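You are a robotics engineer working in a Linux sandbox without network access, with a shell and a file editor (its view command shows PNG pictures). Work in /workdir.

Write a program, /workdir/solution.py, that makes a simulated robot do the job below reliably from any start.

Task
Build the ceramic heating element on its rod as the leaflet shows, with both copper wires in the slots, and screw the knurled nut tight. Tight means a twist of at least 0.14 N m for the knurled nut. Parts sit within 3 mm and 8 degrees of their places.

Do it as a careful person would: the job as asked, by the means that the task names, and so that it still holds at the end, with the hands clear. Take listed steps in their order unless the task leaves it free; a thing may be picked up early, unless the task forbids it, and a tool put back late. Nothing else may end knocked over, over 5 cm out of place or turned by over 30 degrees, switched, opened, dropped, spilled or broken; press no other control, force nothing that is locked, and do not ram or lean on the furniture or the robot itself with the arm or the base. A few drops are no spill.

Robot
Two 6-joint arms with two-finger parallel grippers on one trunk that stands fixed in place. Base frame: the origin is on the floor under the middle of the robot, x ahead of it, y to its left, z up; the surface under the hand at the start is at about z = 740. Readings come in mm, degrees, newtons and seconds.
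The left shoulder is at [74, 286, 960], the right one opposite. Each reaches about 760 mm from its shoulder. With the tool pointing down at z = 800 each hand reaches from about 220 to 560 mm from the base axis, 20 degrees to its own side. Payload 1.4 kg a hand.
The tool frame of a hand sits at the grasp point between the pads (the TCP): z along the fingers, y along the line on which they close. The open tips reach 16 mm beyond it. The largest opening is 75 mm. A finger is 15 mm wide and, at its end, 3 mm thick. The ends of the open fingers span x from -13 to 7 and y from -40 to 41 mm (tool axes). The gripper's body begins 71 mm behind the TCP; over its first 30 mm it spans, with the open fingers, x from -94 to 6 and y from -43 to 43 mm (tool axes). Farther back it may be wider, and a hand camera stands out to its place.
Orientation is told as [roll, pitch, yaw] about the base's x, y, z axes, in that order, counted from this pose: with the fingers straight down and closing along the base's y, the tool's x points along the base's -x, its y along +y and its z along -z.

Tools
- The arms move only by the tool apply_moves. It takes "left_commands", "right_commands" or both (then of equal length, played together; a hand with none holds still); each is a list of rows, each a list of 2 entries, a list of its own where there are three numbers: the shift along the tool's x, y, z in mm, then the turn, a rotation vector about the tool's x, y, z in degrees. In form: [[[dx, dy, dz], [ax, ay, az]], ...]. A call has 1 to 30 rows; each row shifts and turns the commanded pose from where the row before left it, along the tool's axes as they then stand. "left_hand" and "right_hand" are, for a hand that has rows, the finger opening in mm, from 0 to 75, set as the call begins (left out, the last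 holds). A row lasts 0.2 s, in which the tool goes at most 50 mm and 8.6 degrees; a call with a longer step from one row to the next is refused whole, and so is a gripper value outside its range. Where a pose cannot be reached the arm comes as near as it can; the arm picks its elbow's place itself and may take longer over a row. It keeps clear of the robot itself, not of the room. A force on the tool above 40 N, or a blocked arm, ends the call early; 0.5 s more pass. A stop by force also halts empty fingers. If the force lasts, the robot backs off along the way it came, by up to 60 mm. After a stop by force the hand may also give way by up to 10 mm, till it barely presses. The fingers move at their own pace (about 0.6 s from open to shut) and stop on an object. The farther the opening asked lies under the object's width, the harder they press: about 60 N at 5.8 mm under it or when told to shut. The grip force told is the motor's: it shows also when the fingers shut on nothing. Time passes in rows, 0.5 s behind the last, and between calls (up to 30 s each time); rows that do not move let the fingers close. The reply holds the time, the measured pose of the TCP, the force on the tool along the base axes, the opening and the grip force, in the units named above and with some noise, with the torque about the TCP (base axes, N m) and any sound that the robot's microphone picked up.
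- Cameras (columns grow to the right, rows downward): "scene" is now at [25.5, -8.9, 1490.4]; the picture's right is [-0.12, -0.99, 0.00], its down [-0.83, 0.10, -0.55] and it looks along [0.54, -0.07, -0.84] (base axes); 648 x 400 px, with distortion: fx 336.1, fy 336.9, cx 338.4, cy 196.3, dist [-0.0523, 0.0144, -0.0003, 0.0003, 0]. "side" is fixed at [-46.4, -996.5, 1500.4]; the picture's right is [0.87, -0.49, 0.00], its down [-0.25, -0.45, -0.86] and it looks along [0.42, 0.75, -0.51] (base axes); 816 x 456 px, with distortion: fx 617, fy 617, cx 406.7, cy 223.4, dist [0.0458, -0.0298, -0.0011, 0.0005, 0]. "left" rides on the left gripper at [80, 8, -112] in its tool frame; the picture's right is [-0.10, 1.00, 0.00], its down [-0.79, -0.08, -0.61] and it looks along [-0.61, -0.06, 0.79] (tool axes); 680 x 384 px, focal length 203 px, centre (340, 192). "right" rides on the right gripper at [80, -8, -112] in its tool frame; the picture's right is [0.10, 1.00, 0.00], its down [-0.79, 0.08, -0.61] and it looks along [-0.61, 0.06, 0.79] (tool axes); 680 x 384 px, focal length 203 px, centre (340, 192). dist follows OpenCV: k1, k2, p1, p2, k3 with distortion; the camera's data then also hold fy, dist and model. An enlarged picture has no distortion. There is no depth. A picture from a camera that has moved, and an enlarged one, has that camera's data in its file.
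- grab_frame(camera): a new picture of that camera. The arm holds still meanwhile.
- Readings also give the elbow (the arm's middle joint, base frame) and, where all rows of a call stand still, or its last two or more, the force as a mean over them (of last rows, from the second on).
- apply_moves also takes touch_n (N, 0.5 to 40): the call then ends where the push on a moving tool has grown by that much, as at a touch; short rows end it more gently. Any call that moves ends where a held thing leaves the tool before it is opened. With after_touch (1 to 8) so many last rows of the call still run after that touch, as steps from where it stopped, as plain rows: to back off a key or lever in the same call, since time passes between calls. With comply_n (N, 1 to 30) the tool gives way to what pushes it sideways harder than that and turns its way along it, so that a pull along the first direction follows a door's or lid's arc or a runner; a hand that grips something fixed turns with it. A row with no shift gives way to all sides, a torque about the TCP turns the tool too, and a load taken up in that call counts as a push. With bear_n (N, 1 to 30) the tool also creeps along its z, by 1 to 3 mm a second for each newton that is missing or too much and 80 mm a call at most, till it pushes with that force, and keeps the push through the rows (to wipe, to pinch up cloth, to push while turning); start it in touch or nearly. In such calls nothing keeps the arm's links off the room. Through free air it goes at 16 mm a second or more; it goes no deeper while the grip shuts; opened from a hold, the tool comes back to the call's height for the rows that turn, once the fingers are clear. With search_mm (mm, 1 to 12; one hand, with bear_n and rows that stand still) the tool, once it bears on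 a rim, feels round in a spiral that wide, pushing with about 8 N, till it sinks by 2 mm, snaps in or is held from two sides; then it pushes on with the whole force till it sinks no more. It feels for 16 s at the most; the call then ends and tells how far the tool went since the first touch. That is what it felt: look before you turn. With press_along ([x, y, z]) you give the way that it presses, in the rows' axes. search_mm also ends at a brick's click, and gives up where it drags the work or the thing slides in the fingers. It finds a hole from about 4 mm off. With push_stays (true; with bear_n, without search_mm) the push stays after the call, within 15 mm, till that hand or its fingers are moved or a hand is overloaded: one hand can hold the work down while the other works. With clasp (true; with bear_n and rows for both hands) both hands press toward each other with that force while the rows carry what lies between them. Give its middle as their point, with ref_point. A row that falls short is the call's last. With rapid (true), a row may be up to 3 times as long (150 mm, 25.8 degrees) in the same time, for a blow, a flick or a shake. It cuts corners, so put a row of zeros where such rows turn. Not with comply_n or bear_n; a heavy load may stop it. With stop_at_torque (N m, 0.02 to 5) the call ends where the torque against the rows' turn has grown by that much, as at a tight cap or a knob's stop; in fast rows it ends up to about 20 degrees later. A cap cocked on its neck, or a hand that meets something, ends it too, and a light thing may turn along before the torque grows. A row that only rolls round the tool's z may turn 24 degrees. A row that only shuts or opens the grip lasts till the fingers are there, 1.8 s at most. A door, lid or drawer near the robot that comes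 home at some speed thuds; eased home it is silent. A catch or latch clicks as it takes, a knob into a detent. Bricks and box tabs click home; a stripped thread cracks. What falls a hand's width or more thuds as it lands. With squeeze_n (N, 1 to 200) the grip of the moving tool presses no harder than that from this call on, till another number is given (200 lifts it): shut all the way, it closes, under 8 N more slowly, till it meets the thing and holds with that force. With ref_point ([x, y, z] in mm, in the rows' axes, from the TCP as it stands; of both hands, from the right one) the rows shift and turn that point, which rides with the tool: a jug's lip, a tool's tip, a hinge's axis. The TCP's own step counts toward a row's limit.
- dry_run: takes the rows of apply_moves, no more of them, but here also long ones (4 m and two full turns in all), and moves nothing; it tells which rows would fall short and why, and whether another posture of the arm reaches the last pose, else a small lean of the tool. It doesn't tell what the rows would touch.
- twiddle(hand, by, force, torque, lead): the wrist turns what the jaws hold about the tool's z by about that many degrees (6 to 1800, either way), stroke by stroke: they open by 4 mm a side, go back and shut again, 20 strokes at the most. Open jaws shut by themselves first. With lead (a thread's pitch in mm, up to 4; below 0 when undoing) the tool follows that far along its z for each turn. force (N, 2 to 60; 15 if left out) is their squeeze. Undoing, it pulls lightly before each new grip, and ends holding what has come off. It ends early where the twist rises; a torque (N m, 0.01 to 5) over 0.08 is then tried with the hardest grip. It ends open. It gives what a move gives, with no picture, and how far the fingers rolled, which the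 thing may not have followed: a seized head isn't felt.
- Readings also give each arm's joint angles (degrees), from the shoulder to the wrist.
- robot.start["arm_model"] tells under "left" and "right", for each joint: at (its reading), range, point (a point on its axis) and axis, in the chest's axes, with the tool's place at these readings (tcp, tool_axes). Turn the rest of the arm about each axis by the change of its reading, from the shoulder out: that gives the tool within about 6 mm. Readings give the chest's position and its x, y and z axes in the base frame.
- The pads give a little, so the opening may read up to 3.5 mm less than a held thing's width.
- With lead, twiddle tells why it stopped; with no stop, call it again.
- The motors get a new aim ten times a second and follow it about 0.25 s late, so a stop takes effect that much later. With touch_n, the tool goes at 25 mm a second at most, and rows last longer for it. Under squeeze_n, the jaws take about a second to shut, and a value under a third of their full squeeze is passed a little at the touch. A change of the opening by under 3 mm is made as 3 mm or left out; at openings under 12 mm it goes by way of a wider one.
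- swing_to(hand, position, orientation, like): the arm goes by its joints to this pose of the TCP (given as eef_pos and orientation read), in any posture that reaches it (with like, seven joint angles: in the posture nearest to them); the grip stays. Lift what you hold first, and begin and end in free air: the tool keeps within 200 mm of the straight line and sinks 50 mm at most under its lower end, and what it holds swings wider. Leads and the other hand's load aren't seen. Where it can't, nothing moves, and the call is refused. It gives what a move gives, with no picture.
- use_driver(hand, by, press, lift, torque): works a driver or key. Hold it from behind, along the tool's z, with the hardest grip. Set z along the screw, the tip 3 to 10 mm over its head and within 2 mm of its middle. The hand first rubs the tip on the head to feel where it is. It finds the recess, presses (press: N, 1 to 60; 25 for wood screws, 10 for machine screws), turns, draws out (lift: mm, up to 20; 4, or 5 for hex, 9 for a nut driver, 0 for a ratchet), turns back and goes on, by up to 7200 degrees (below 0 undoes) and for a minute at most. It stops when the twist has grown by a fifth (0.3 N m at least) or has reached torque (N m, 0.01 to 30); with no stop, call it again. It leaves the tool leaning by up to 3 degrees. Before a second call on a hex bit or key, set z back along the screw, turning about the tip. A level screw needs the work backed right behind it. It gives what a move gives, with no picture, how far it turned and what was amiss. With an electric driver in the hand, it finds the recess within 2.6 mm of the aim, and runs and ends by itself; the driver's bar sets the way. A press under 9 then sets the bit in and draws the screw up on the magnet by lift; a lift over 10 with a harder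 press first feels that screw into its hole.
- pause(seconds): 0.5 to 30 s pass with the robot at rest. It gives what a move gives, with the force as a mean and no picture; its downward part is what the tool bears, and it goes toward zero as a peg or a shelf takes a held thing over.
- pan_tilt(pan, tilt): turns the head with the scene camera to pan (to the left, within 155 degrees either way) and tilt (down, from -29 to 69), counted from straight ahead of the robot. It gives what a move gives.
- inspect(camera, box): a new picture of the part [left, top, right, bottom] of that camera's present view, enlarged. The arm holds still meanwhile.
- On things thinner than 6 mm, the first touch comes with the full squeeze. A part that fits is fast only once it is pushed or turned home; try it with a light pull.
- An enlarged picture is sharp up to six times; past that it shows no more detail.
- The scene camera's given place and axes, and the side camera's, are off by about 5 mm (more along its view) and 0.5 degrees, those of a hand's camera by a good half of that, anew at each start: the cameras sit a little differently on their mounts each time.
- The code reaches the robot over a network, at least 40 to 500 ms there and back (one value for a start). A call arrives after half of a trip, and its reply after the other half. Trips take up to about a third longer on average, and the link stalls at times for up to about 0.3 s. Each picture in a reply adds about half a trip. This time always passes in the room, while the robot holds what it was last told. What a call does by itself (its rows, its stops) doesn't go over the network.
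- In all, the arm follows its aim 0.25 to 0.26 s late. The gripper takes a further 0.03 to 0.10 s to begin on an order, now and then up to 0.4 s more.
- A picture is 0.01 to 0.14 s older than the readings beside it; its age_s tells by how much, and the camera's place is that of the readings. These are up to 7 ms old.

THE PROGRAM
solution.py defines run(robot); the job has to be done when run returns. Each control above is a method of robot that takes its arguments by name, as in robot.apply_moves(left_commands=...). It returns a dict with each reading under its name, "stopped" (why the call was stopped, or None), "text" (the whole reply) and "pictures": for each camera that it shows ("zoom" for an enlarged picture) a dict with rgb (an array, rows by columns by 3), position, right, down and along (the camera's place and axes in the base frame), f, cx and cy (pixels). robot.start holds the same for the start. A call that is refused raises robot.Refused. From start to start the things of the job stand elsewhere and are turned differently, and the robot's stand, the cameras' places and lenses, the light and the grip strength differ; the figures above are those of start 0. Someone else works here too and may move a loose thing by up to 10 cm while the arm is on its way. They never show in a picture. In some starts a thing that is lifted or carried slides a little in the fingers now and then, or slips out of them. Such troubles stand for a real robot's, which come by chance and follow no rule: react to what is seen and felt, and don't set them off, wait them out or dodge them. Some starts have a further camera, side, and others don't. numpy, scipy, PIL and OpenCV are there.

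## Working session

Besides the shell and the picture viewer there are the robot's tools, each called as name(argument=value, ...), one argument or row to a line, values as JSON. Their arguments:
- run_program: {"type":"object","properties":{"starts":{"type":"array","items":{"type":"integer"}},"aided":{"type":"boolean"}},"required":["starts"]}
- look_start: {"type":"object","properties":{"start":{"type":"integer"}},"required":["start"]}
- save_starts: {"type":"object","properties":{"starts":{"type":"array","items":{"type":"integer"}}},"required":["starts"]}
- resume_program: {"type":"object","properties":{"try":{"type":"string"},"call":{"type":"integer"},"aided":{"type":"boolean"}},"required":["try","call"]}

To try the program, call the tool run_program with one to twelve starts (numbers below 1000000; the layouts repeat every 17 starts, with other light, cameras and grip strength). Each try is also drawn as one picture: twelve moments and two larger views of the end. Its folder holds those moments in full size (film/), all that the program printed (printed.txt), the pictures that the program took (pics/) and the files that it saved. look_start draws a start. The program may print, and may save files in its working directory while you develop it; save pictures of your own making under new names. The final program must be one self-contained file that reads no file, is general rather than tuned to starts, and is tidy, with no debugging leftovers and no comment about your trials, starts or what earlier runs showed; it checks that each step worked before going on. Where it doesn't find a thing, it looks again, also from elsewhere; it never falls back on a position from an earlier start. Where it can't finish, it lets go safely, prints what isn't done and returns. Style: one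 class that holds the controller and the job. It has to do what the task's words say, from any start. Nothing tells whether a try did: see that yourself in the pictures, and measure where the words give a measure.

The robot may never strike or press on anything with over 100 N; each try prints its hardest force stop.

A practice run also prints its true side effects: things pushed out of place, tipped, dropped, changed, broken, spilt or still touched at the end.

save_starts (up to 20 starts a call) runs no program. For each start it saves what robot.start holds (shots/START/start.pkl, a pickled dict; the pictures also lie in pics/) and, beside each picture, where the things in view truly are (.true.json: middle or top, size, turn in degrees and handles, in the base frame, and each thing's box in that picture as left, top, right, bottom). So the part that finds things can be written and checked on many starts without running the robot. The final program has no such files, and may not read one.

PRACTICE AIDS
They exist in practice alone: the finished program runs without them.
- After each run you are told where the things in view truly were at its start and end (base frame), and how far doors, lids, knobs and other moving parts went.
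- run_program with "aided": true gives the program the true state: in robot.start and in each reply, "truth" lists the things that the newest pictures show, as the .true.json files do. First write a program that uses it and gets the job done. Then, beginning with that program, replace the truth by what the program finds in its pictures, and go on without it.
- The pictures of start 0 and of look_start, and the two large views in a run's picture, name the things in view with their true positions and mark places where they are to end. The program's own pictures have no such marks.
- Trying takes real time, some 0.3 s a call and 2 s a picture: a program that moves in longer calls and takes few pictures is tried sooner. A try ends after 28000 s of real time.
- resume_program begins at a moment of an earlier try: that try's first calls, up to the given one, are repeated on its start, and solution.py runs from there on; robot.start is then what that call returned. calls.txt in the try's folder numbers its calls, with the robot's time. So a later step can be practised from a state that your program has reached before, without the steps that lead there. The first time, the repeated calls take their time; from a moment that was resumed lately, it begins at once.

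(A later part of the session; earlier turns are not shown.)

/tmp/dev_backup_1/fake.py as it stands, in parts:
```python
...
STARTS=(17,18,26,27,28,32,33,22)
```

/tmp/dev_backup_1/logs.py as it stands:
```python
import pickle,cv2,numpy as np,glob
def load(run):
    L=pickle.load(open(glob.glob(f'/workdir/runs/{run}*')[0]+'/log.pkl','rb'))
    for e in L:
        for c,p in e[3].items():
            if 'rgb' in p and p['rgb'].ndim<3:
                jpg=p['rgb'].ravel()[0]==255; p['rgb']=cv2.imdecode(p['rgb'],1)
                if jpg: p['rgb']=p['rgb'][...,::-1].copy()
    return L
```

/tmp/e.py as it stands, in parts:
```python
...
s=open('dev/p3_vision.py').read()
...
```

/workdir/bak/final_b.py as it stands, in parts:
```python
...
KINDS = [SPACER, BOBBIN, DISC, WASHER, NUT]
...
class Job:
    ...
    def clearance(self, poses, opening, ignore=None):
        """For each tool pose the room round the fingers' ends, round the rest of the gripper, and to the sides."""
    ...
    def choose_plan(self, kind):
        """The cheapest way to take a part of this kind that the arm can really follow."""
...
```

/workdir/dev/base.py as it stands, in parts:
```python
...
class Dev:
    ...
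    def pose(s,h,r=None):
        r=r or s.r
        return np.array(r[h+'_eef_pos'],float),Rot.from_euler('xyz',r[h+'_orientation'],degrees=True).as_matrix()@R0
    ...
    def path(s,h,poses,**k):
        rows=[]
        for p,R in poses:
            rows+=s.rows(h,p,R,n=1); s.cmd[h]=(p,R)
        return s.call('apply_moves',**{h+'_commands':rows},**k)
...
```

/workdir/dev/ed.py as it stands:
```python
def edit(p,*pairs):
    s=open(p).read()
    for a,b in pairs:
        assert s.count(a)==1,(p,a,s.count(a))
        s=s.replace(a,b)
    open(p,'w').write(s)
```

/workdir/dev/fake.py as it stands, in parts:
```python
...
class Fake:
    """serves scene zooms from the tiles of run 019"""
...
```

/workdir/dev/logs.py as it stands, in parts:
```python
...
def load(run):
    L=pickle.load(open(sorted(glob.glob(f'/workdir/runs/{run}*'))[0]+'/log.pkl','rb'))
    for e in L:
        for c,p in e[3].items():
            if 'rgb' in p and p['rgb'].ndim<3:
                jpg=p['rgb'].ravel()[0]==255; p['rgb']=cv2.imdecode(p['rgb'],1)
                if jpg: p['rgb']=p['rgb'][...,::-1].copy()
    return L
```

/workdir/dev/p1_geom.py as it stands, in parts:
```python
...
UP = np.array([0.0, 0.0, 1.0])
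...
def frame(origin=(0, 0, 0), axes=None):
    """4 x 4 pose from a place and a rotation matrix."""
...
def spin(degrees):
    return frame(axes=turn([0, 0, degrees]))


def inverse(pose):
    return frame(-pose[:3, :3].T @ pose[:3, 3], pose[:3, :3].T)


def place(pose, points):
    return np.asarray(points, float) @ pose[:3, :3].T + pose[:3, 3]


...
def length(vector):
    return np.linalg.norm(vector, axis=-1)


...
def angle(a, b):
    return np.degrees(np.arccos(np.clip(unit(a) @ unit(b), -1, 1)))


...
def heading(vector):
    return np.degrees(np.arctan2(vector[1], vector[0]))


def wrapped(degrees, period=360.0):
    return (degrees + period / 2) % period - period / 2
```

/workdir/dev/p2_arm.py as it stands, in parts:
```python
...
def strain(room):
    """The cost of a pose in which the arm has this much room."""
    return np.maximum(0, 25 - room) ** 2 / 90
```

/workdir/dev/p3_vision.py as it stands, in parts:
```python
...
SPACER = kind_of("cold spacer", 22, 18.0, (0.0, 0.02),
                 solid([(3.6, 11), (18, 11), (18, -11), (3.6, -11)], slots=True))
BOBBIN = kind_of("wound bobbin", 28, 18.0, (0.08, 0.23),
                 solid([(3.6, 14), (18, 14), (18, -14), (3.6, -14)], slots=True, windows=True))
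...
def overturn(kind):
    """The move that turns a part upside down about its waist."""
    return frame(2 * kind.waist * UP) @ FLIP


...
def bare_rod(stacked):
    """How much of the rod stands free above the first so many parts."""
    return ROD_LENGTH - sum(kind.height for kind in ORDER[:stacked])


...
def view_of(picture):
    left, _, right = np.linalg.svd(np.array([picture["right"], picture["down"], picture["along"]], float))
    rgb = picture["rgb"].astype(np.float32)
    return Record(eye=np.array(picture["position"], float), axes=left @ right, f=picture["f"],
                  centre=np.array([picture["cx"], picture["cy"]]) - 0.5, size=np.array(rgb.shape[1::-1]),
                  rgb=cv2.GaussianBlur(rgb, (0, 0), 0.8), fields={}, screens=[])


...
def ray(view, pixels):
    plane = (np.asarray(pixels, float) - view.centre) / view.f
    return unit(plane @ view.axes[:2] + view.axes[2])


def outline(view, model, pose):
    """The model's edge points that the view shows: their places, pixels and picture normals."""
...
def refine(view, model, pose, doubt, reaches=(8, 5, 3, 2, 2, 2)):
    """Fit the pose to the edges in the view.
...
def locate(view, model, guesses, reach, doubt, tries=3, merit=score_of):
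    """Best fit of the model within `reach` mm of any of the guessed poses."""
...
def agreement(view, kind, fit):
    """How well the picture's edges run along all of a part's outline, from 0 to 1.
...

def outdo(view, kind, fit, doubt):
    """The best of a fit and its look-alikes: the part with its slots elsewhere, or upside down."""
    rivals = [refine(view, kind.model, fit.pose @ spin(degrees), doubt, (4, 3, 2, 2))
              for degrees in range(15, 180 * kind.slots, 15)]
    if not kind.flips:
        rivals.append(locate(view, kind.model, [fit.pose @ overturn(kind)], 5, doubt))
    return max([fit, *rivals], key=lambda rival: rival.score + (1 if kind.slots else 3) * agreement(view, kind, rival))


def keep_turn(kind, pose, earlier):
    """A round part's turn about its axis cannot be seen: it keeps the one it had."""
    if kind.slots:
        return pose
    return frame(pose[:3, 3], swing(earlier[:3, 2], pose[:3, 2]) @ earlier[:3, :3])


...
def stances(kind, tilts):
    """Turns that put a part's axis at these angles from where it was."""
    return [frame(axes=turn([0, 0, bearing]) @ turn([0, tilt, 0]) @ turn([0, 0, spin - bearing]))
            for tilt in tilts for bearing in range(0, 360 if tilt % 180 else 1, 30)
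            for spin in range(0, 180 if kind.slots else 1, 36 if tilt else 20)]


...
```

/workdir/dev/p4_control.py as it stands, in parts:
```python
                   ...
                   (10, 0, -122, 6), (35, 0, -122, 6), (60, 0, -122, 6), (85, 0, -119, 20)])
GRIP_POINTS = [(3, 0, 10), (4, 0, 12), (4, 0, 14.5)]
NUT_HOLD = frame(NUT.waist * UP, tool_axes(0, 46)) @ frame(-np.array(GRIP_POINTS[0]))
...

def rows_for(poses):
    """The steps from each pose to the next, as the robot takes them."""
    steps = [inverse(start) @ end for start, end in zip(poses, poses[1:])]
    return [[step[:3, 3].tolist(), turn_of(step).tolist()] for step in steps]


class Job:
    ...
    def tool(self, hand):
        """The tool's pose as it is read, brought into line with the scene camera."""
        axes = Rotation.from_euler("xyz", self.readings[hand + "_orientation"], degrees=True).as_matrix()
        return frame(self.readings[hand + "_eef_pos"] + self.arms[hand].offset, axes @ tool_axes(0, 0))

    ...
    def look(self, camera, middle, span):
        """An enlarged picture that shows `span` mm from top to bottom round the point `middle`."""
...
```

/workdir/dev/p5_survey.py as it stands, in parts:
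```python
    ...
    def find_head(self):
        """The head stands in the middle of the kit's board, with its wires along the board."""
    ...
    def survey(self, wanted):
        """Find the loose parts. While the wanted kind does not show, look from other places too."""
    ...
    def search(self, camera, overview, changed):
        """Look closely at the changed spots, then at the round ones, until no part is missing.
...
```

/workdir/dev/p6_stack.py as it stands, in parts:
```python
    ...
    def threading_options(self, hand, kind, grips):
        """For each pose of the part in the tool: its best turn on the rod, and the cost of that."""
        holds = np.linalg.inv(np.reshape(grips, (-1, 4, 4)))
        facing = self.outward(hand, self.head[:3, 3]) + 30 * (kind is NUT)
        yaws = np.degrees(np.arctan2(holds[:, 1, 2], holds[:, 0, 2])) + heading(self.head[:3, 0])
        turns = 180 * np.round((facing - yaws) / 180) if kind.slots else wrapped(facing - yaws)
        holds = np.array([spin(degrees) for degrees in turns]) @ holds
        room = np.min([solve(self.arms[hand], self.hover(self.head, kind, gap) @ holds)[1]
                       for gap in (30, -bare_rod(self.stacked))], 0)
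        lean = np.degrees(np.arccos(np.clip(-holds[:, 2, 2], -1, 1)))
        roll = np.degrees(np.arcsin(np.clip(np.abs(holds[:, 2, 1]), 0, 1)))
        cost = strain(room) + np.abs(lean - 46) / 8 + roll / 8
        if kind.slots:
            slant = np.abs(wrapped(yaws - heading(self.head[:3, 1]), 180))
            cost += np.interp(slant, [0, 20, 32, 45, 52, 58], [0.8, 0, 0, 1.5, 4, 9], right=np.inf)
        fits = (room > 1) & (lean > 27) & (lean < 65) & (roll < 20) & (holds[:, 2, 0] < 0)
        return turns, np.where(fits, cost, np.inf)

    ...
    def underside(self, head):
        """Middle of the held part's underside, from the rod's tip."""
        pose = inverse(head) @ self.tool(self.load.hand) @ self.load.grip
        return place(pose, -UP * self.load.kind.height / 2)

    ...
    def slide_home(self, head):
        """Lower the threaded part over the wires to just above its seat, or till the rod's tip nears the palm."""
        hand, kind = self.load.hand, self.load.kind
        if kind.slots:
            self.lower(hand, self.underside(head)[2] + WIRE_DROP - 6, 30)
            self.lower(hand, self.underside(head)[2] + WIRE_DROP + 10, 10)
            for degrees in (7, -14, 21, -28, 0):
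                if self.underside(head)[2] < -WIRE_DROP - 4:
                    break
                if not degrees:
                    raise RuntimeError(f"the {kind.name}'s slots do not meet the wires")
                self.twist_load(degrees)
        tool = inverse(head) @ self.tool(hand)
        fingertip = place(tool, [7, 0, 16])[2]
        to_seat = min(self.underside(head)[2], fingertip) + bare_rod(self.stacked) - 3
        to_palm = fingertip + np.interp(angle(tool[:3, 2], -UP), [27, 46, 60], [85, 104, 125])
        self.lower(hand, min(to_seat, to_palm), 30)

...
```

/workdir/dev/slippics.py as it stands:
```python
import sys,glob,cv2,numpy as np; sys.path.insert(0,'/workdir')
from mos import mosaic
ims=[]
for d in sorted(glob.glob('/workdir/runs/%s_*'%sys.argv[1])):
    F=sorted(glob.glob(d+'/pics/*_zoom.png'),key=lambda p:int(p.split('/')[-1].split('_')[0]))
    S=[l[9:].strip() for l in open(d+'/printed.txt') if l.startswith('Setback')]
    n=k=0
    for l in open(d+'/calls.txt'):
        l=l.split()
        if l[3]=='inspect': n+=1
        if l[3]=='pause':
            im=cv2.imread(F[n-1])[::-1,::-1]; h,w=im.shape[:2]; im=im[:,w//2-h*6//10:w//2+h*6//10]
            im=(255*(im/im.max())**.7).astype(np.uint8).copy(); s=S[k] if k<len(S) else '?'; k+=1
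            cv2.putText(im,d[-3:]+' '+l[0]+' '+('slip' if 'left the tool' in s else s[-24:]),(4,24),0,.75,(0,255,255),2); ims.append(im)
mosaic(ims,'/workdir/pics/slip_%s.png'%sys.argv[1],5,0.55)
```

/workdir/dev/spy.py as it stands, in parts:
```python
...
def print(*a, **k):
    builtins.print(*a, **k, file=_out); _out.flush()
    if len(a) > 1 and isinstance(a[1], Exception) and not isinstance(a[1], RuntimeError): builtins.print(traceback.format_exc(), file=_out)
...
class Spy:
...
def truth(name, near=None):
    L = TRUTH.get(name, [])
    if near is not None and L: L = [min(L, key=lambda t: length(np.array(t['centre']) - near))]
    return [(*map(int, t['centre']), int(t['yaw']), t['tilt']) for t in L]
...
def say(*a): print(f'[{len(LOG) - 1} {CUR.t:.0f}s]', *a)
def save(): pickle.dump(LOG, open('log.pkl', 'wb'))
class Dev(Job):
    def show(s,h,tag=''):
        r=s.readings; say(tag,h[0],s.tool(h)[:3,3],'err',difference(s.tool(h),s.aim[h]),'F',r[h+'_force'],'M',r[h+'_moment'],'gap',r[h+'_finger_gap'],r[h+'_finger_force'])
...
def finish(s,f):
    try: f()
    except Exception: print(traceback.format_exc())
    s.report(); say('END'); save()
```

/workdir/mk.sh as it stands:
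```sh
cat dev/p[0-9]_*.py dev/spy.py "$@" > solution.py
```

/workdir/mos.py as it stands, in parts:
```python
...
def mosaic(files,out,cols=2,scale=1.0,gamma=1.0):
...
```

```bash
cd /workdir && cat mos.py | head -30; cat dev/logs.py; python3 - <<'EOF'
import glob,cv2,sys
sys.path.insert(0,'/workdir')
from mos import mosaic
ims=[]
for f in sorted(glob.glob('runs/047_start322/v00*_acer.jpg')):
    im=cv2.imread(f); h,w=im.shape[:2]; im=cv2.resize(im[h//2-95:h//2+95,w//2-110:w//2+110],None,fx=1.4,fy=1.4); cv2.putText(im,f.split('/')[-1][1:5],(4,20),0,.7,(0,255,255),2); ims.append(im)
mosaic(ims,'pics/m2.png',4,1)
EOF
```

```text
import sys,cv2,numpy as np
def mosaic(files,out,cols=2,scale=1.0,gamma=1.0):
    ims=[cv2.imread(f) if isinstance(f,str) else f for f in files]
    if gamma!=1: ims=[(255*(i/255.)**gamma).astype(np.uint8) for i in ims]
    h=max(i.shape[0] for i in ims); w=max(i.shape[1] for i in ims)
    ims=[cv2.copyMakeBorder(i,0,h-i.shape[0],0,w-i.shape[1],cv2.BORDER_CONSTANT) for i in ims]
    for f,i in zip(files,ims):
        if isinstance(f,str): cv2.putText(i,f.split('/')[-1][:-4],(3,14),0,0.5,(0,255,255),1)
    while len(ims)%cols: ims.append(np.zeros_like(ims[0]))
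    m=np.vstack([np.hstack(ims[i:i+cols]) for i in range(0,len(ims),cols)])
    if scale!=1: m=cv2.resize(m,None,fx=scale,fy=scale,interpolation=cv2.INTER_CUBIC if scale>1 else cv2.INTER_AREA)
    cv2.imwrite(out,m)
if __name__=='__main__':
    mosaic(sys.argv[5:],sys.argv[1],int(sys.argv[2]),float(sys.argv[3]),float(sys.argv[4]))
import pickle,cv2,numpy as np,glob
def load(run):
    L=pickle.load(open(sorted(glob.glob(f'/workdir/runs/{run}*'))[0]+'/log.pkl','rb'))
    for e in L:
        for c,p in e[3].items():
            if 'rgb' in p and p['rgb'].ndim<3:
                jpg=p['rgb'].ravel()[0]==255; p['rgb']=cv2.imdecode(p['rgb'],1)
                if jpg: p['rgb']=p['rgb'][...,::-1].copy()
    return L
```

View /workdir/pics/m2.png

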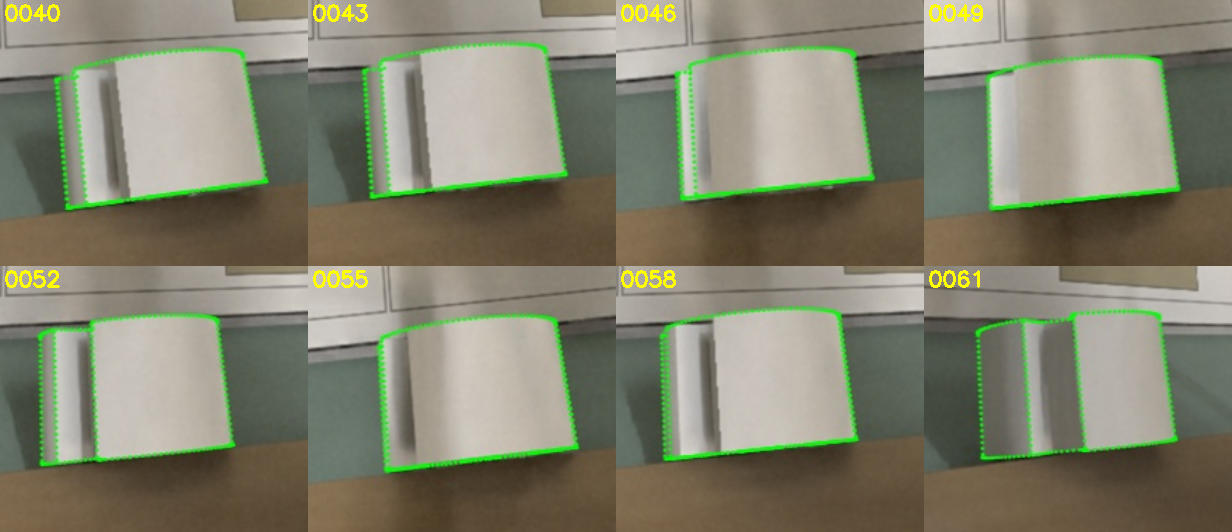

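```bash
cd /workdir && nproc && cat dev/lib.py | head -20; cat > dev/t58.py <<'EOF'
import sys,glob,re,pickle,numpy as np,cv2
sys.path[:0]=['/workdir','/workdir/dev']
S=[]
for d in sorted(glob.glob('/workdir/runs/0*')):
    try: txt=open(d+'/out.txt').read()
    except: continue
    M=re.findall(r'\[(\d+) \d+s\] sight (.) (spacer|bobbin) (\d+) sc (\S+).*?\[\((.*?)\)\]',txt)
    M=[m for m in M if int(m[3])>=20 and float(m[4])>.42]
    if not M: continue
    try: L=pickle.load(open(d+'/log.pkl','rb'))
    except Exception as e: continue
    for m in M:
        e=L[int(m[0])]
        if 'zoom' in e[3]: S.append((d.split('/')[-1],int(m[0]),m[2],eval(m[5]),e[3]['zoom']))
pickle.dump(S,open('/workdir/data/firstsights.pkl','wb'))
print(len(S),sum(s[3][4]%180>5 for s in S))
import collections
print(collections.Counter((s[2],s[3][3:]) for s in S if 5<s[3][4]<175))
EOF
python3 dev/t58.py
```

```text
2
import sys; sys.path.insert(0,'/workdir/dev'); sys.path.insert(0,'/workdir')
from logs import *; from mos import mosaic
import glob as _g
exec(compile(''.join(open(_f).read() for _f in sorted(_g.glob('/workdir/dev/p[0-9]_*.py'))),'/workdir/solution.py','exec'))
np.set_printoptions(precision=2,suppress=True,linewidth=220)
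def overlay(view, *mp):
    im = (255 * (view.rgb[..., ::-1] / view.rgb.max()) ** .7).astype(np.uint8).copy()
    for m, pose in mp:
        for q in outline(view, m, pose)[1]: cv2.circle(im, tuple(np.round(q * 16).astype(int)), 10, (0, 255, 0), -1, cv2.LINE_AA, 4)
    return im[::-1, ::-1].copy() if view.axes[1, 2] > 0 else im
def tool_at(L,i,h):
    r=[e[2] for e in L[:i+1] if h+'_eef_pos' in e[2]][-1]
    return frame(r[h+'_eef_pos'],Rotation.from_euler('xyz',r[h+'_orientation'],degrees=True).as_matrix()@np.diag([-1,1,-1.]))
def true_at(L,i,name):
    for e in L[i::-1]:
        T=[t for t in e[2].get('truth',[]) if t['name']==name]
        if T: return T
def replay(L):
    """commanded poses after each call"""
    s=L[0][2]; chest=frame(s['chest position'],np.array(s['chest axes']).T)
334 46
Counter({('spacer', (-62, 35)): 12, ('bobbin', (-87, 90)): 6, ('bobbin', (-81, 24)): 6, ('spacer', (141, 38)): 4, ('bobbin', (55, 28)): 3, ('bobbin', (-122, 27)): 3, ('bobbin', (88, 90)): 3, ('bobbin', (155, 90)): 2, ('bobbin', (87, 90)): 1, ('bobbin', (84, 90)): 1, ('spacer', (-53, 90)): 1, ('spacer', (91, 90)): 1, ('bobbin', (65, 90)): 1, ('bobbin', (-155, 90)): 1, ('bobbin', (-141, 90)): 1})
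```

```bash
cd /workdir && cat > dev/t59.py <<'EOF'
from lib import *
from multiprocessing import Pool
S=pickle.load(open('/workdir/data/firstsights.pkl','rb'))
def vw(p):
    p=dict(p); jpg=p['rgb'].ravel()[0]==255; im=cv2.imdecode(p['rgb'],1); p['rgb']=im[...,::-1].copy() if jpg else im
    return view_of(p)
def one(s):
    cv2.setNumThreads(1)
    run,i,k,T,p=s; kind=SPACER if k=='spacer' else BOBBIN; v=vw(p)
    c=v.eye+ray(v,v.size/2)*length(np.array(T[:3])-v.eye)
    if T[4]%180<5: G=[frame(c)@spin(T[3])]
    else: G=[frame(c)@st for st in stances(kind,(T[4],))]
    f=locate(v,kind.model,G,30,(20,5 if len(G)==1 else 12),3 if len(G)==1 else 10)
    R=[f]+[refine(v,kind.model,f.pose@spin(d),(20,5),(4,3,2,2)) for d in range(15,180,15)]
    out=[]
    for r in R:
        px=outline(v,kind.model,r.pose)[1]
        mm=v.f/length(r.pose[:3,3]-v.eye)
        out.append((r.pose,r.score,agreement(v,kind,r),len(px),len(np.unique(np.round(px/(1.5*mm)),axis=0))))
    return out
if __name__=='__main__':
    with Pool(2) as P: R=P.map(one,S,4)
    pickle.dump(R,open('/workdir/data/rivals.pkl','wb'))
EOF
cd dev && time OMP_NUM_THREADS=1 OPENBLAS_NUM_THREADS=1 python3 t59.py
```

```text
real	1m9.566s
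user	2m15.421s
sys	0m1.700s
```

```bash
cd /workdir && cat > dev/t60.py <<'EOF'
from t59 import *
R=pickle.load(open('/workdir/data/rivals.pkl','rb'))
merits={'old':lambda r:r[1]+r[2],'n.6':lambda r:(r[1]+r[2]-.6)*r[3],'u.6':lambda r:(r[1]+r[2]-.6)*r[4],'u.8':lambda r:(r[1]+r[2]-.8)*r[4],'usq':lambda r:(r[1]+r[2])*r[4]**.5,'nsq':lambda r:(r[1]+r[2])*r[3]**.5,'u.7':lambda r:(r[1]+r[2])*r[4]**.7,'u1':lambda r:(r[1]+r[2])*r[4]}
for n,m in merits.items():
    bad=[];marg=[]
    for s,rs in zip(S,R):
        if s[3][4]%180<5 and rs[0][1]>.4:
            err=np.array([abs(wrapped(heading(r[0][:3,0])-s[3][3],180)) for r in rs]); M=np.array([m(r) for r in rs])
            if err[M.argmax()]>10: bad.append((s[0],s[1],s[2],round(err[M.argmax()])))
            if (err<10).any(): marg.append(1-M[err>14].max()/M[err<10].max())
    print(n,len(marg),bad,np.percentile(marg,[0,1,5,25,50]).round(3))
    print('   ',[int(np.argmax([m(r) for r in rs])) for s,rs in zip(S,R) if s[3][4]%180>=5])
    print('   ',[int(wrapped(heading(max(rs,key=m)[0][:3,0]),180)) for s,rs in zip(S,R) if s[3][3:]==(-62,35)])
EOF
cd dev && python3 t60.py
```

```text
old 287 [] [0.14 0.2  0.22 0.25 0.27]
    [0, 3, 10, 3, 3, 10, 0, 10, 6, 10, 1, 9, 0, 2, 2, 11, 8, 9, 2, 0, 0, 0, 4, 0, 0, 0, 1, 0, 8, 9, 0, 0, 2, 2, 1, 0, 0, 0, 1, 0, 0, 0, 1, 11, 11, 0]
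    [80, -60, -86, -85, 84, -85, -70, 83, -86, -74, 84, 44]
n.6 287 [] [0.18 0.27 0.32 0.4  0.46]
    [0, 3, 10, 3, 3, 10, 0, 10, 6, 11, 1, 9, 0, 2, 2, 11, 8, 9, 2, 0, 0, 0, 4, 0, 0, 0, 1, 0, 8, 9, 0, 0, 2, 2, 1, 0, 0, 0, 1, 0, 0, 0, 1, 0, 11, 0]
    [80, -60, -86, -85, 84, -85, -70, 83, -86, -59, 84, 44]
u.6 287 [] [0.2  0.32 0.36 0.41 0.45]
    [11, 3, 10, 3, 3, 10, 0, 10, 6, 10, 1, 9, 0, 2, 2, 11, 8, 9, 2, 0, 0, 0, 4, 0, 0, 0, 1, 0, 8, 9, 0, 0, 2, 2, 1, 2, 2, 0, 3, 2, 1, 3, 1, 0, 2, 6]
    [66, -60, -60, -59, -64, -60, -59, -55, -86, -59, -60, -53]
u.8 287 [] [0.29 0.41 0.46 0.53 0.58]
    [0, 3, 10, 3, 3, 10, 0, 10, 6, 10, 1, 9, 0, 2, 2, 11, 8, 9, 2, 0, 0, 0, 4, 0, 0, 0, 1, 0, 8, 9, 0, 0, 2, 2, 1, 2, 2, 0, 1, 2, 1, 3, 1, 0, 2, 6]
    [80, -60, -60, -59, 84, -60, -59, -55, -86, -59, -60, -53]
usq 287 [] [0.12 0.19 0.22 0.25 0.27]
    [0, 3, 10, 3, 3, 10, 0, 10, 6, 10, 1, 9, 0, 2, 2, 11, 8, 9, 2, 0, 0, 0, 4, 0, 0, 0, 1, 0, 8, 9, 0, 0, 2, 2, 1, 2, 2, 0, 1, 2, 1, 3, 1, 0, 2, 6]
    [80, -60, -60, -59, 84, -60, -59, -55, -86, -59, -60, -53]
nsq 287 [] [0.1  0.16 0.19 0.24 0.27]
    [0, 3, 10, 3, 3, 10, 0, 10, 6, 11, 1, 9, 0, 2, 2, 11, 8, 9, 2, 0, 0, 0, 4, 0, 0, 0, 1, 0, 8, 9, 0, 0, 2, 2, 1, 0, 0, 0, 1, 0, 0, 0, 1, 0, 11, 0]
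    [80, -60, -86, -85, 84, -85, -70, 83, -86, -59, 84, 44]
u.7 287 [] [0.1  0.19 0.21 0.25 0.27]
    [11, 3, 10, 3, 3, 10, 0, 10, 6, 10, 1, 9, 0, 2, 2, 11, 8, 9, 2, 0, 4, 0, 4, 0, 0, 0, 1, 0, 8, 9, 0, 0, 2, 2, 1, 2, 2, 0, 3, 2, 1, 3, 1, 0, 2, 6]
    [66, -60, -60, -59, -64, -60, -59, -55, -86, -59, -60, -53]
u1 287 [] [0.08 0.17 0.19 0.24 0.27]
    [4, 3, 10, 3, 3, 10, 0, 10, 6, 10, 1, 9, 0, 2, 2, 11, 8, 9, 2, 0, 1, 0, 4, 0, 0, 0, 1, 0, 8, 9, 0, 0, 2, 2, 1, 2, 2, 0, 3, 2, 1, 3, 3, 0, 2, 6]
    [-44, -60, -60, -59, -64, -60, -59, -55, -63, -59, -60, -53]
```

```bash
cd /workdir && grep -l "survey\|\.search" dev/t*.py; cat dev/fake.py; for f in $(grep -l "survey" dev/t*.py | sort -V | tail -2); do echo "== $f"; cat $f; done; cat final.py; ls data
```

```text
dev/t11.py
dev/t26.py
dev/t29.py
dev/t31.py
dev/t43.py
dev/t46.py
dev/t47.py
from lib import *
class Fake:
    """serves scene zooms from the tiles of run 019"""
    def __init__(s,n):
        L=load(f'019_start{n}' if n in OLD else f'022_start{n}'); s.start=dict(L[0][2],pictures=L[0][3]); s.n=0
        s.g=[e for e in L if e[0]=='grab_frame'][0]; s.p=p=s.g[3]['scene']; s.truth=s.g[2]['truth']
        s.F=F=p['f']*6; W,H=648*6,400*6; s.c=np.array([p['cx'],p['cy']])*6
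        K=np.array([[p['f'],0,p['cx']-.5],[0,p['fy'],p['cy']-.5],[0,0,1]]); K2=np.array([[F,0,s.c[0]-.5],[0,F,s.c[1]-.5],[0,0,1]])
        im=cv2.remap(p['rgb'],*cv2.initUndistortRectifyMap(K,p['dist'],None,K2,(W,H),cv2.CV_32FC1),cv2.INTER_LINEAR).astype(np.float32); base=im.copy()
        for e in L:
            if e[0]!='inspect': continue
            q=e[3]['zoom']; k=F/q['f']; M=np.array([[k,0,s.c[0]-.5-k*(q['cx']-.5)],[0,k,s.c[1]-.5-k*(q['cy']-.5)]])
            w=cv2.warpAffine(q['rgb'],M,(W,H),flags=cv2.INTER_CUBIC); m=cv2.warpAffine(np.ones(q['rgb'].shape[:2],np.float32),M,(W,H))>.999
            im[m]=w[m]*(base[m].mean()/w[m].mean())
        s.im=np.clip(im,0,255).astype(np.uint8)
    def grab_frame(s,camera): return dict(s.g[2],pictures={'scene':s.p})
    def pan_tilt(s,**k): return dict(s.g[2],pictures={})
    def inspect(s,camera,box):
        s.n+=1; b=np.round(np.array(box)*6).astype(int); k=648/(b[2]-b[0])
        im=cv2.resize(s.im[b[1]:b[3],b[0]:b[2]],None,fx=k,fy=k,interpolation=cv2.INTER_AREA)
        return dict(pictures={'zoom':dict(s.p,rgb=im,f=s.F*k,cx=(s.c[0]-b[0])*k,cy=(s.c[1]-b[1])*k)})
OLD=(17,18,26,27,28,32,33,22); STARTS=OLD+(0,16,36,37,38,40,41,42,46,47)
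Fake.Refused=KeyError
== dev/t31.py
import sys,time; sys.path.insert(0,'dev')
from lib import *
import json
class T(Job):
    def can_reach(s,*a): return True
from fake import Fake
LAY={17:0,26:9,27:10,28:11,32:15,33:16}
def setup(n):
    st=pickle.load(open(f'shots/{n}/start.pkl','rb')); K={k.name:k for k in KINDS}
    src=[k for k,v in LAY.items() if v==n]
    if src:
        s=T(Fake(src[0])); s.park=lambda h:0; s.find_head(); s.survey(SPACER)
    else:
        s=T(Record(start=st)); tr={}
        for c in ('scene','left','right','side'):
            try: J=json.load(open(f'shots/{n}/pics/000_{c}.true.json'))
            except Exception: continue
            for t in (J if isinstance(J,list) else J.get('things',[])): tr[(t['name'],tuple(t['centre']))]=t
        y0=[t['centre'][1]+{'end disc':210,'thick washer':110,'element head':0}[t['name']] for t in tr.values() if t['name'] in('end disc','thick washer','element head')][0]
        s.head=frame([520,y0,914],turn([0,0,-90])); s.loose=[Record(kind=K[t['name']],pose=frame(t['centre'],turn([0,0,t['yaw']]))) for t in tr.values() if t['name'] in K]
        s.posts=[np.array([550,y0-210,767.]),np.array([460,y0-110,763.])]
    return s
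if __name__=='__main__':
  for n in range(17):
    s=setup(n)
    print(n,s.head[:3,3].round(),[s.arms[h].points[0].round() for h in HANDS])
    for p in s.loose:
        if p.kind in (SPACER,BOBBIN,NUT): print('    ',p.kind.name,p.pose[:3,3].round(),(p.pose[:3,3]-s.head[:3,3]).round()[:2],'axis',p.pose[:3,2].round(2),'slots',p.pose[:3,0].round(2))
== dev/t43.py
import sys,time; sys.path.insert(0,'dev')
from fake import *
ims=[]
class T(Job):
    def park(s,h): pass
    def travel(s,*a): raise RuntimeError('missing')
    def note_fit(s,view,part,spot):
        if part.score>.46 and min(length(part.pose[:3,3]-t['centre']) for t in f.truth if t['name']==part.kind.name)>30:
            print(n,part.kind.name,spot,round(part.score,2),round(stain(view,part.kind,part.pose),2),round(angle(part.pose[:3,2],UP)),s.head[:3,3])
            cv2.imwrite(f'/tmp/f_{n}_{len(ims)}.png',overlay(view,(part.kind.model,part.pose))); ims.append(1)
for n in (0,18,47,41,17,16,42):
    f=Fake(n); s=T(f); s.find_head(); s.survey(SPACER)
import glob,re
s=''.join(open(f).read() for f in sorted(glob.glob('/workdir/dev/p[0-9]_*.py')))
s=re.sub(r'\n    def note_(fit|seat|rod|sight)\(self, \*a\): pass\n','',s)
s=re.sub(r' +self\.note_(fit|seat|rod|sight)\(.*\)\n','',s)
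open('/workdir/solution.py','w').write(s)
compile(s,'solution.py','exec')
for i,l in enumerate(s.split('\n')):
    if len(l)>120: print('LONG',i+1,l[:60])
print(len(s.split('\n')),'lines')
fingers.pkl
firstsights.pkl
nuts.pkl
rivals.pkl
sv1.pkl
sv1.pkl.out
sv2.pkl
sv2.pkl.out
```

```bash
cd /workdir && mkdir -p bak/dev_b && cp dev/p[0-9]_*.py bak/dev_b/ && cat > dev/t61.py <<'EOF'
import sys,time; sys.path.insert(0,'/workdir/dev')
from fake import *
from multiprocessing import Pool
class T(Job):
    def park(s,h): pass
    def travel(s,*a): raise RuntimeError('missing')
    def can_reach(s,*a): return True
def one(n):
    cv2.setNumThreads(1)
    f=Fake(n); s=T(f); s.find_head(); t=time.process_time(); s.survey(SPACER); t=time.process_time()-t; out=[]
    for p in s.loose:
        tr=min((t for t in f.truth if t['name']==p.kind.name),key=lambda t:length(p.pose[:3,3]-t['centre']))
        out.append(f"{p.kind.name[-3:]} {length(p.pose[:3,3]-tr['centre']):.0f}"+(f"/{wrapped(heading(p.pose[:3,0])-tr['yaw'],180):.0f}" if p.kind.slots else '')+f" {p.score:.2f}")
    d={k:v for k,v in s.__dict__.items() if k in('arms','head','loose','posts','mounts','aim')}
    return f"{n%17} {f.n} {t:.0f}s "+' | '.join(sorted(out)),d
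if __name__=='__main__':
    with Pool(2) as P: R=P.map(one,STARTS,1)
    for r in R: print(r[0])
    pickle.dump({n:r[1] for n,r in zip(STARTS,R)},open('/workdir/data/layouts.pkl','wb'))
EOF
export OMP_NUM_THREADS=1 OPENBLAS_NUM_THREADS=1; time python3 dev/t61.py > data/survey_b.txt; cat data/survey_b.txt
```

```text
0 15 43s bin 4/0 0.75 | bin 5/1 0.75 | bin 7/0 0.72 | cer 4/1 0.78 | her 4 0.79 | isc 5 0.72 | nut 4 0.81
1 10 12s bin 2/-1 0.78 | bin 2/-1 0.80 | bin 3/-0 0.77 | cer 3/-1 0.76 | her 2 0.75 | isc 2 0.69 | nut 2 0.74
9 6 6s bin 8/-0 0.73 | bin 8/-0 0.80 | bin 9/0 0.68 | cer 9/-0 0.77 | her 7 0.83 | isc 7 0.66 | nut 5 0.77
10 11 13s bin 3/-0 0.71 | bin 4/-0 0.76 | bin 4/0 0.72 | cer 5/-0 0.79 | her 6 0.80 | isc 8 0.67 | nut 5 0.78
11 10 13s bin 3/2 0.78 | bin 5/0 0.75 | bin 5/1 0.75 | cer 6/1 0.83 | her 6 0.77 | isc 6 0.69 | nut 5 0.81
15 14 10s bin 3/1 0.71 | bin 4/0 0.76 | bin 9/1 0.73 | cer 7/1 0.71 | her 5 0.82 | isc 8 0.64 | nut 4 0.85
16 20 80s bin 10/-0 0.74 | bin 11/-0 0.62 | bin 12/-0 0.71 | cer 13/1 0.59 | her 11 0.80 | isc 12 0.72 | nut 12 0.56
5 7 10s bin 5/0 0.74 | bin 6/-0 0.69 | bin 8/0 0.74 | cer 8/0 0.84 | her 8 0.76 | isc 9 0.69 | nut 8 0.77
0 13 12s bin 10/-0 0.73 | bin 8/-1 0.71 | bin 9/-0 0.78 | cer 6/-1 0.74 | her 8 0.84 | isc 10 0.73 | nut 6 0.80
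16 21 25s bin 4/0 0.77 | bin 4/1 0.72 | bin 5/0 0.74 | cer 7/0 0.62 | her 7 0.77 | isc 8 0.69 | nut 10 0.59
2 20 70s bin 10/0 0.81 | bin 5/-1 0.74 | bin 9/-1 0.65 | cer 6/-0 0.73 | her 8 0.75 | isc 10 0.70 | nut 8 0.78
3 20 9s bin 5/0 0.70 | bin 6/0 0.72 | bin 6/0 0.72 | cer 2/0 0.82 | her 3 0.79 | isc 1 0.61 | nut 4 0.85
4 9 9s bin 10/-0 0.82 | bin 11/0 0.76 | bin 9/0 0.78 | cer 10/-0 0.73 | her 9 0.78 | isc 9 0.69 | nut 9 0.81
6 18 76s bin 10/0 0.75 | bin 9/1 0.53 | bin 9/1 0.80 | cer 9/0 0.84 | her 8 0.79 | isc 8 0.69 | nut 7 0.76
7 10 7s bin 11/-0 0.74 | bin 12/-0 0.77 | bin 12/-0 0.77 | cer 12/0 0.73 | her 11 0.78 | isc 12 0.67 | nut 10 0.85
8 11 12s bin 11/0 0.77 | bin 12/-0 0.71 | bin 12/0 0.73 | cer 12/0 0.71 | her 12 0.83 | isc 13 0.71 | nut 12 0.79
12 10 7s bin 6/-0 0.72 | bin 6/0 0.77 | bin 7/0 0.69 | cer 4/0 0.84 | her 5 0.78 | isc 5 0.67 | nut 4 0.77
13 16 74s bin 4/1 0.79 | bin 5/-0 0.70 | bin 7/0 0.63 | cer 5/0 0.75 | her 5 0.78 | isc 7 0.68 | nut 6 0.76
real	4m54.846s
user	8m44.523s
sys	0m3.996s
```

```bash
cd /workdir && grep -ln "def outdo" dev/p[0-9]_*.py; grep -ln "^SPACER" dev/p[0-9]_*.py; grep -ln "def above" dev/p[0-9]_*.py; grep -ln "def slide_home" dev/p[0-9]_*.py; grep -ln "def threading_options" dev/p[0-9]_*.py; grep -ln "^GRIP_POINTS" dev/p[0-9]_*.py
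```

```text
dev/p3_vision.py
dev/p3_vision.py
dev/p4_control.py
dev/p6_stack.py
dev/p6_stack.py
dev/p4_control.py
```

```bash
cd /workdir && python3 - <<'EOF'
import sys; sys.path.insert(0,'dev')
from ed import edit
edit('dev/p3_vision.py',
('''def outdo(view, kind, fit, doubt):
    """The best of a fit and its look-alikes: the part with its slots elsewhere, or upside down."""
    rivals = [refine(view, kind.model, fit.pose @ spin(degrees), doubt, (4, 3, 2, 2))
              for degrees in range(15, 180 * kind.slots, 15)]
    if not kind.flips:
        rivals.append(locate(view, kind.model, [fit.pose @ overturn(kind)], 5, doubt))
    return max([fit, *rivals], key=lambda rival: rival.score + (1 if kind.slots else 3) * agreement(view, kind, rival))
''','''def evidence(view, kind, fit):
    """How much of the picture's edges a fit explains. One that turns the slots out of sight has less to show."""
    cell = 1.5 * view.f / length(fit.pose[:3, 3] - view.eye)
    cells = np.unique(np.round(outline(view, kind.model, fit.pose)[1] / cell), axis=0)
    return (fit.score + agreement(view, kind, fit) - 0.4) * len(cells)


def outdo(view, kind, fit, doubt):
    """The best of a fit and its look-alikes: the part with its slots elsewhere, or upside down."""
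    if kind.slots:
        spun = [refine(view, kind.model, fit.pose @ spin(by), doubt, (4, 3, 2, 2)) for by in range(15, 180, 15)]
        return max(fit, *spun, key=partial(evidence, view, kind))
    if kind.flips:
        return fit
    overturned = locate(view, kind.model, [fit.pose @ overturn(kind)], 5, doubt)
    return max(fit, overturned, key=lambda rival: rival.score + 3 * agreement(view, kind, rival))
'''),
('''    """A round part's turn about its axis cannot be seen: it keeps the one it had."""
    if kind.slots:
        return pose
''','''    """Of the turns about its axis in which a part looks the same, the nearest to the one it had."""
    if kind.slots:
        return pose if pose[:3, 0] @ earlier[:3, 0] > 0 else pose @ spin(180)
'''),
('''(18, -11), (3.6, -11)], slots=True))''','''(18, -11), (3.6, -11)], slots=True), waist=4.0)'''))
edit('dev/p4_control.py',
('''GRIP_POINTS = ''','''FREE_DEPTH = 57.5  # how far behind the TCP a thing between the fingers is well clear of the palm
GRIP_POINTS = '''),
('''def rows_for(poses):''','''def headroom(grips):
    """How far the rod's tip may pass beyond the middle of a part that has this pose in the tool."""
    return np.minimum((grips[..., 2, 3] + FREE_DEPTH) / np.maximum(np.abs(grips[..., 2, 2]), 0.1), 114)


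def rows_for(poses):'''))
edit('dev/p6_stack.py',
('''        holds = np.linalg.inv(np.reshape(grips, (-1, 4, 4)))
''','''        grips = np.reshape(grips, (-1, 4, 4))
        holds = np.linalg.inv(grips)
'''),
('''        cost = strain(room) + np.abs(lean - 46) / 8 + roll / 8
''','''        fall = bare_rod(self.stacked) - kind.height / 2 - headroom(grips)
        cost = strain(room) + (np.abs(lean - 46) + roll + np.clip(fall - 14, 0, 14)) / 8
'''),
('''        tool = inverse(head) @ self.tool(hand)
        fingertip = place(tool, [7, 0, 16])[2]
''','''        fingertip = place(inverse(head) @ self.tool(hand), [7, 0, 16])[2]
'''),
('''        to_palm = fingertip + np.interp(angle(tool[:3, 2], -UP), [27, 46, 60], [85, 104, 125])
''','''        to_palm = self.underside(head)[2] + kind.height / 2 + headroom(self.load.grip)
'''))
EOF
export OMP_NUM_THREADS=1 OPENBLAS_NUM_THREADS=1; sed -i "s/'u.8':lambda r:(r\[1\]+r\[2\]-.8)/'u.4':lambda r:(r[1]+r[2]-.4)/" dev/t60.py; (cd dev; python3 t60.py | grep -A2 '^u.4');  time python3 dev/t61.py > data/survey_c.txt; diff <(cut -d' ' -f1,4- data/survey_b.txt) <(cut -d' ' -f1,4- data/survey_c.txt) | grep '>'
```

```text
u.4 287 [] [0.15 0.26 0.29 0.34 0.37]
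    [11, 3, 10, 3, 3, 10, 0, 10, 6, 10, 1, 9, 0, 2, 2, 11, 8, 9, 2, 0, 0, 0, 4, 0, 0, 0, 1, 0, 8, 9, 0, 0, 2, 2, 1, 2, 2, 0, 3, 2, 1, 3, 1, 0, 2, 6]
    [66, -60, -60, -59, -64, -60, -59, -55, -86, -59, -60, -53]
> 5 bin 5/0 0.74 | bin 6/-0 0.69 | bin 8/0 0.74 | cer 8/-1 0.83 | her 8 0.76 | isc 9 0.69 | nut 8 0.77
real	5m9.009s
user	9m7.837s
sys	0m4.215s
```

```bash
cd /workdir && cat > dev/t62.py <<'EOF'
import sys,time; sys.path.insert(0,'/workdir/dev')
from lib import *
if len(sys.argv)>1: exec(open(sys.argv[1]).read())
class T(Job):
    def can_reach(s,*a): return True
K={k.name:k for k in KINDS}
for n,d in pickle.load(open('/workdir/data/layouts.pkl','rb')).items():
    s=T.__new__(T); s.__dict__.update(d,failed_grasps=[],stacked=0)
    for p in s.loose: p.kind=K[p.kind.name]
    p=s.choose_plan(SPACER); g=inverse(p.tool)@p.lie
    print(n%17,p.hand[0],'direct' if p.direct else 'REGRASP','yaw',round(heading(p.tool[:3,2])),'lean',round(angle(p.tool[:3,2],-UP)),'rel',round(angle(g[:3,2],-UP)),'cost %.1f'%p.cost,g[:3,3].round(),'fall',round(125-(g[2,3]+57.5)/abs(g[2,2])),np.ravel(s.clearance(p.tool,54,p.part)).round())
EOF
python3 dev/t62.py bak/final_b.py > /tmp/a.txt & python3 dev/t62.py > /tmp/b.txt; wait; paste -d'\n' /tmp/a.txt /tmp/b.txt
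```

```text
0 l direct yaw -92 lean 34 rel 50 cost 5.7 [ 4. -0. 12.] fall 16 [ 2. 21. 96.]
0 l direct yaw -92 lean 42 rel 55 cost 4.8 [ 6.  0. 12.] fall 2 [ 2. 18. 70.]
1 l direct yaw -95 lean 46 rel 46 cost 0.4 [ 3.  0. 10.] fall 28 [ 4. 17. 63.]
1 l direct yaw -95 lean 50 rel 50 cost 1.5 [ 6. -0. 13.] fall 16 [ 8. 15. 57.]
9 l direct yaw -80 lean 46 rel 46 cost 0.0 [ 3.  0. 10.] fall 28 [ 4. 22. 26.]
9 l direct yaw -80 lean 50 rel 50 cost 1.0 [ 7.  0. 15.] fall 13 [10. 17. 21.]
10 l direct yaw -104 lean 46 rel 46 cost 0.5 [ 3.  0. 10.] fall 28 [  4.  19. 100.]
10 l direct yaw -104 lean 50 rel 50 cost 1.5 [ 7.  0. 15.] fall 13 [10. 17. 94.]
11 r direct yaw 52 lean 42 rel 42 cost 1.4 [ 4.  0. 12.] fall 31 [ 6. 16. 65.]
11 r direct yaw 52 lean 46 rel 46 cost 1.4 [ 6.  0. 13.] fall 24 [ 8. 16. 58.]
15 l direct yaw -24 lean 46 rel 46 cost 0.0 [ 3.  0. 10.] fall 28 [ 4. 22. 45.]
15 l direct yaw -30 lean 50 rel 50 cost 1.0 [ 7.  0. 15.] fall 13 [10. 17. 47.]
16 l REGRASP yaw -20 lean 46 rel 81 cost 7.9 [ 4.  0. 12.] fall -323 [ 6. 16. 30.]
16 l REGRASP yaw -20 lean 46 rel 81 cost 8.2 [ 7. -0. 11.] fall -315 [ 8. 17. 27.]
5 r direct yaw 31 lean 46 rel 46 cost 1.4 [ 3.  0. 10.] fall 28 [  4.  16. 114.]
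5 r direct yaw 19 lean 46 rel 46 cost 1.8 [ 7.  0. 15.] fall 21 [ 10.  15. 122.]
0 l REGRASP yaw -2 lean 34 rel 5 cost 7.0 [ 3.  0. 10.] fall 57 [  3.  22. 135.]
0 r direct yaw 59 lean 55 rel 45 cost 5.6 [ 7.  0. 17.] fall 18 [  2.  14. 156.]
16 l REGRASP yaw -12 lean 46 rel 81 cost 8.3 [ 4.  0. 12.] fall -299 [ 6. 17. 31.]
16 l REGRASP yaw -24 lean 46 rel 79 cost 7.9 [ 7. -0. 11.] fall -231 [ 9. 16. 24.]
2 r direct yaw 47 lean 46 rel 46 cost 0.0 [ 3.  0. 10.] fall 28 [  4.  17. 162.]
2 l direct yaw 3 lean 50 rel 50 cost 1.0 [ 7. -0. 15.] fall 13 [ 10.  17. 183.]
3 r direct yaw -44 lean 46 rel 46 cost 2.5 [ 4.  0. 12.] fall 25 [ 6. 14. 52.]
3 r direct yaw -50 lean 50 rel 50 cost 1.8 [ 7.  0. 15.] fall 13 [10. 16. 53.]
4 r direct yaw -86 lean 34 rel 34 cost 5.7 [ 3.  0. 10.] fall 44 [ 4. 17.  1.]
4 r direct yaw -86 lean 46 rel 46 cost 5.5 [ 7.  0. 15.] fall 21 [10. 14.  7.]
6 l direct yaw -21 lean 46 rel 46 cost 0.0 [ 3. -0. 10.] fall 28 [  4.  21. 192.]
6 r direct yaw 30 lean 50 rel 50 cost 0.7 [ 6.  0. 13.] fall 16 [  8.  25. 215.]
7 l direct yaw -57 lean 50 rel 50 cost 2.3 [ 4.  0. 12.] fall 17 [ 6. 13. 45.]
7 l direct yaw -57 lean 50 rel 50 cost 1.4 [ 7. -0. 15.] fall 13 [10. 17. 47.]
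8 l direct yaw -59 lean 46 rel 46 cost 3.3 [ 3.  0. 10.] fall 28 [ 4. 21. 11.]
8 l direct yaw -59 lean 50 rel 50 cost 3.9 [ 6.  0. 13.] fall 16 [ 8. 22.  5.]
12 r direct yaw -44 lean 46 rel 46 cost 2.2 [ 3.  0. 10.] fall 28 [ 4. 20. 55.]
12 r direct yaw -44 lean 50 rel 50 cost 2.5 [ 7.  0. 15.] fall 13 [10. 17. 59.]
13 l direct yaw 27 lean 46 rel 46 cost 0.3 [ 3. -0. 10.] fall 28 [  4.  17. 145.]
13 l direct yaw 27 lean 50 rel 50 cost 1.3 [ 6.  0. 13.] fall 16 [  8.  15. 147.]
```

```bash
cd /workdir && python3 - <<'EOF'
import glob,re,collections
n=collections.Counter(); lost=collections.Counter()
for d in sorted(glob.glob('runs/0[23]*')):
    try: L=open(d+'/out.txt').read().split('\n')
    except: continue
    cur=None; ev=[]
    for l in L:
        m=re.search(r'PLAN (\w+ \w+)',l)
        if m: cur=m[1]; n[cur]+=1
        if 'left the tool' in l and '!!' in l: lost[cur]+=1; ev.append(cur)
    if ev: print(d,ev)
print(n,lost)
EOF
python3 dev/slippics.py 041
```

```text
runs/021_start16 ['wound bobbin', 'wound bobbin']
runs/025_start3 ['thick washer']
runs/026_start12 ['knurled nut']
runs/026_start9 ['knurled nut', 'knurled nut']
runs/027_start208 ['thick washer']
runs/027_start209 ['wound bobbin']
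runs/027_start219 ['wound bobbin']
runs/028_start223 ['thick washer']
runs/028_start230 ['wound bobbin']
runs/028_start232 ['knurled nut']
runs/031_start246 ['wound bobbin']
runs/031_start249 ['cold spacer']
runs/031_start252 ['wound bobbin', 'knurled nut']
runs/031_start254 ['wound bobbin', 'knurled nut']
Counter({'wound bobbin': 273, 'thick washer': 112, 'cold spacer': 82, 'end disc': 75, 'knurled nut': 72}) Counter({'wound bobbin': 8, 'knurled nut': 6, 'thick washer': 3, 'cold spacer': 1})
```

View /workdir/pics/slip_041.png

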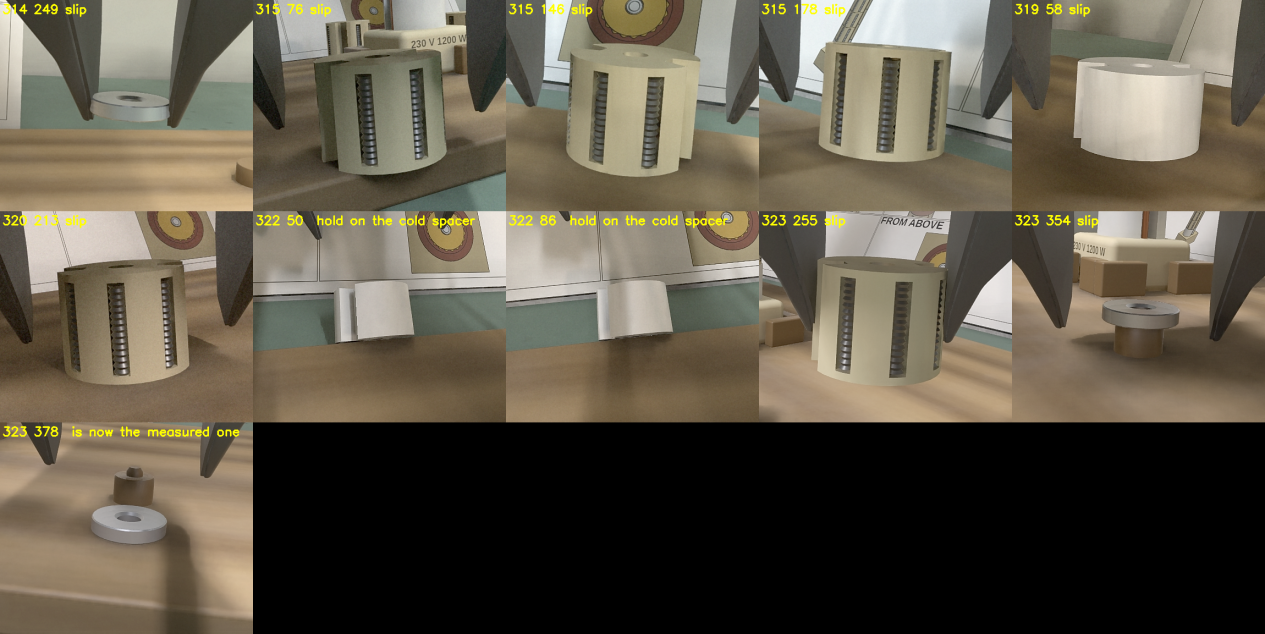

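```bash
cd /workdir && cat > dev/first.py <<'EOF'
class Done(BaseException): pass
class First(Dev):
    def step(s):
        if s.stacked: raise Done
        super().step()
    def release(s,hand,o):
        s.look(hand,s.tool(hand)[:3,3],90); say('RELEASE',truth('cold spacer'),truth('element head'),s.load.grip[:3,3].round(1),round(angle(s.load.grip[:3,2],-UP)))
        super().release(hand,o)
def run(robot):
    s=First(Spy(robot))
    try: finish(s,s.work)
    except Done: save()
EOF
sh mk.sh dev/first.py
```

```text
(no output)
```

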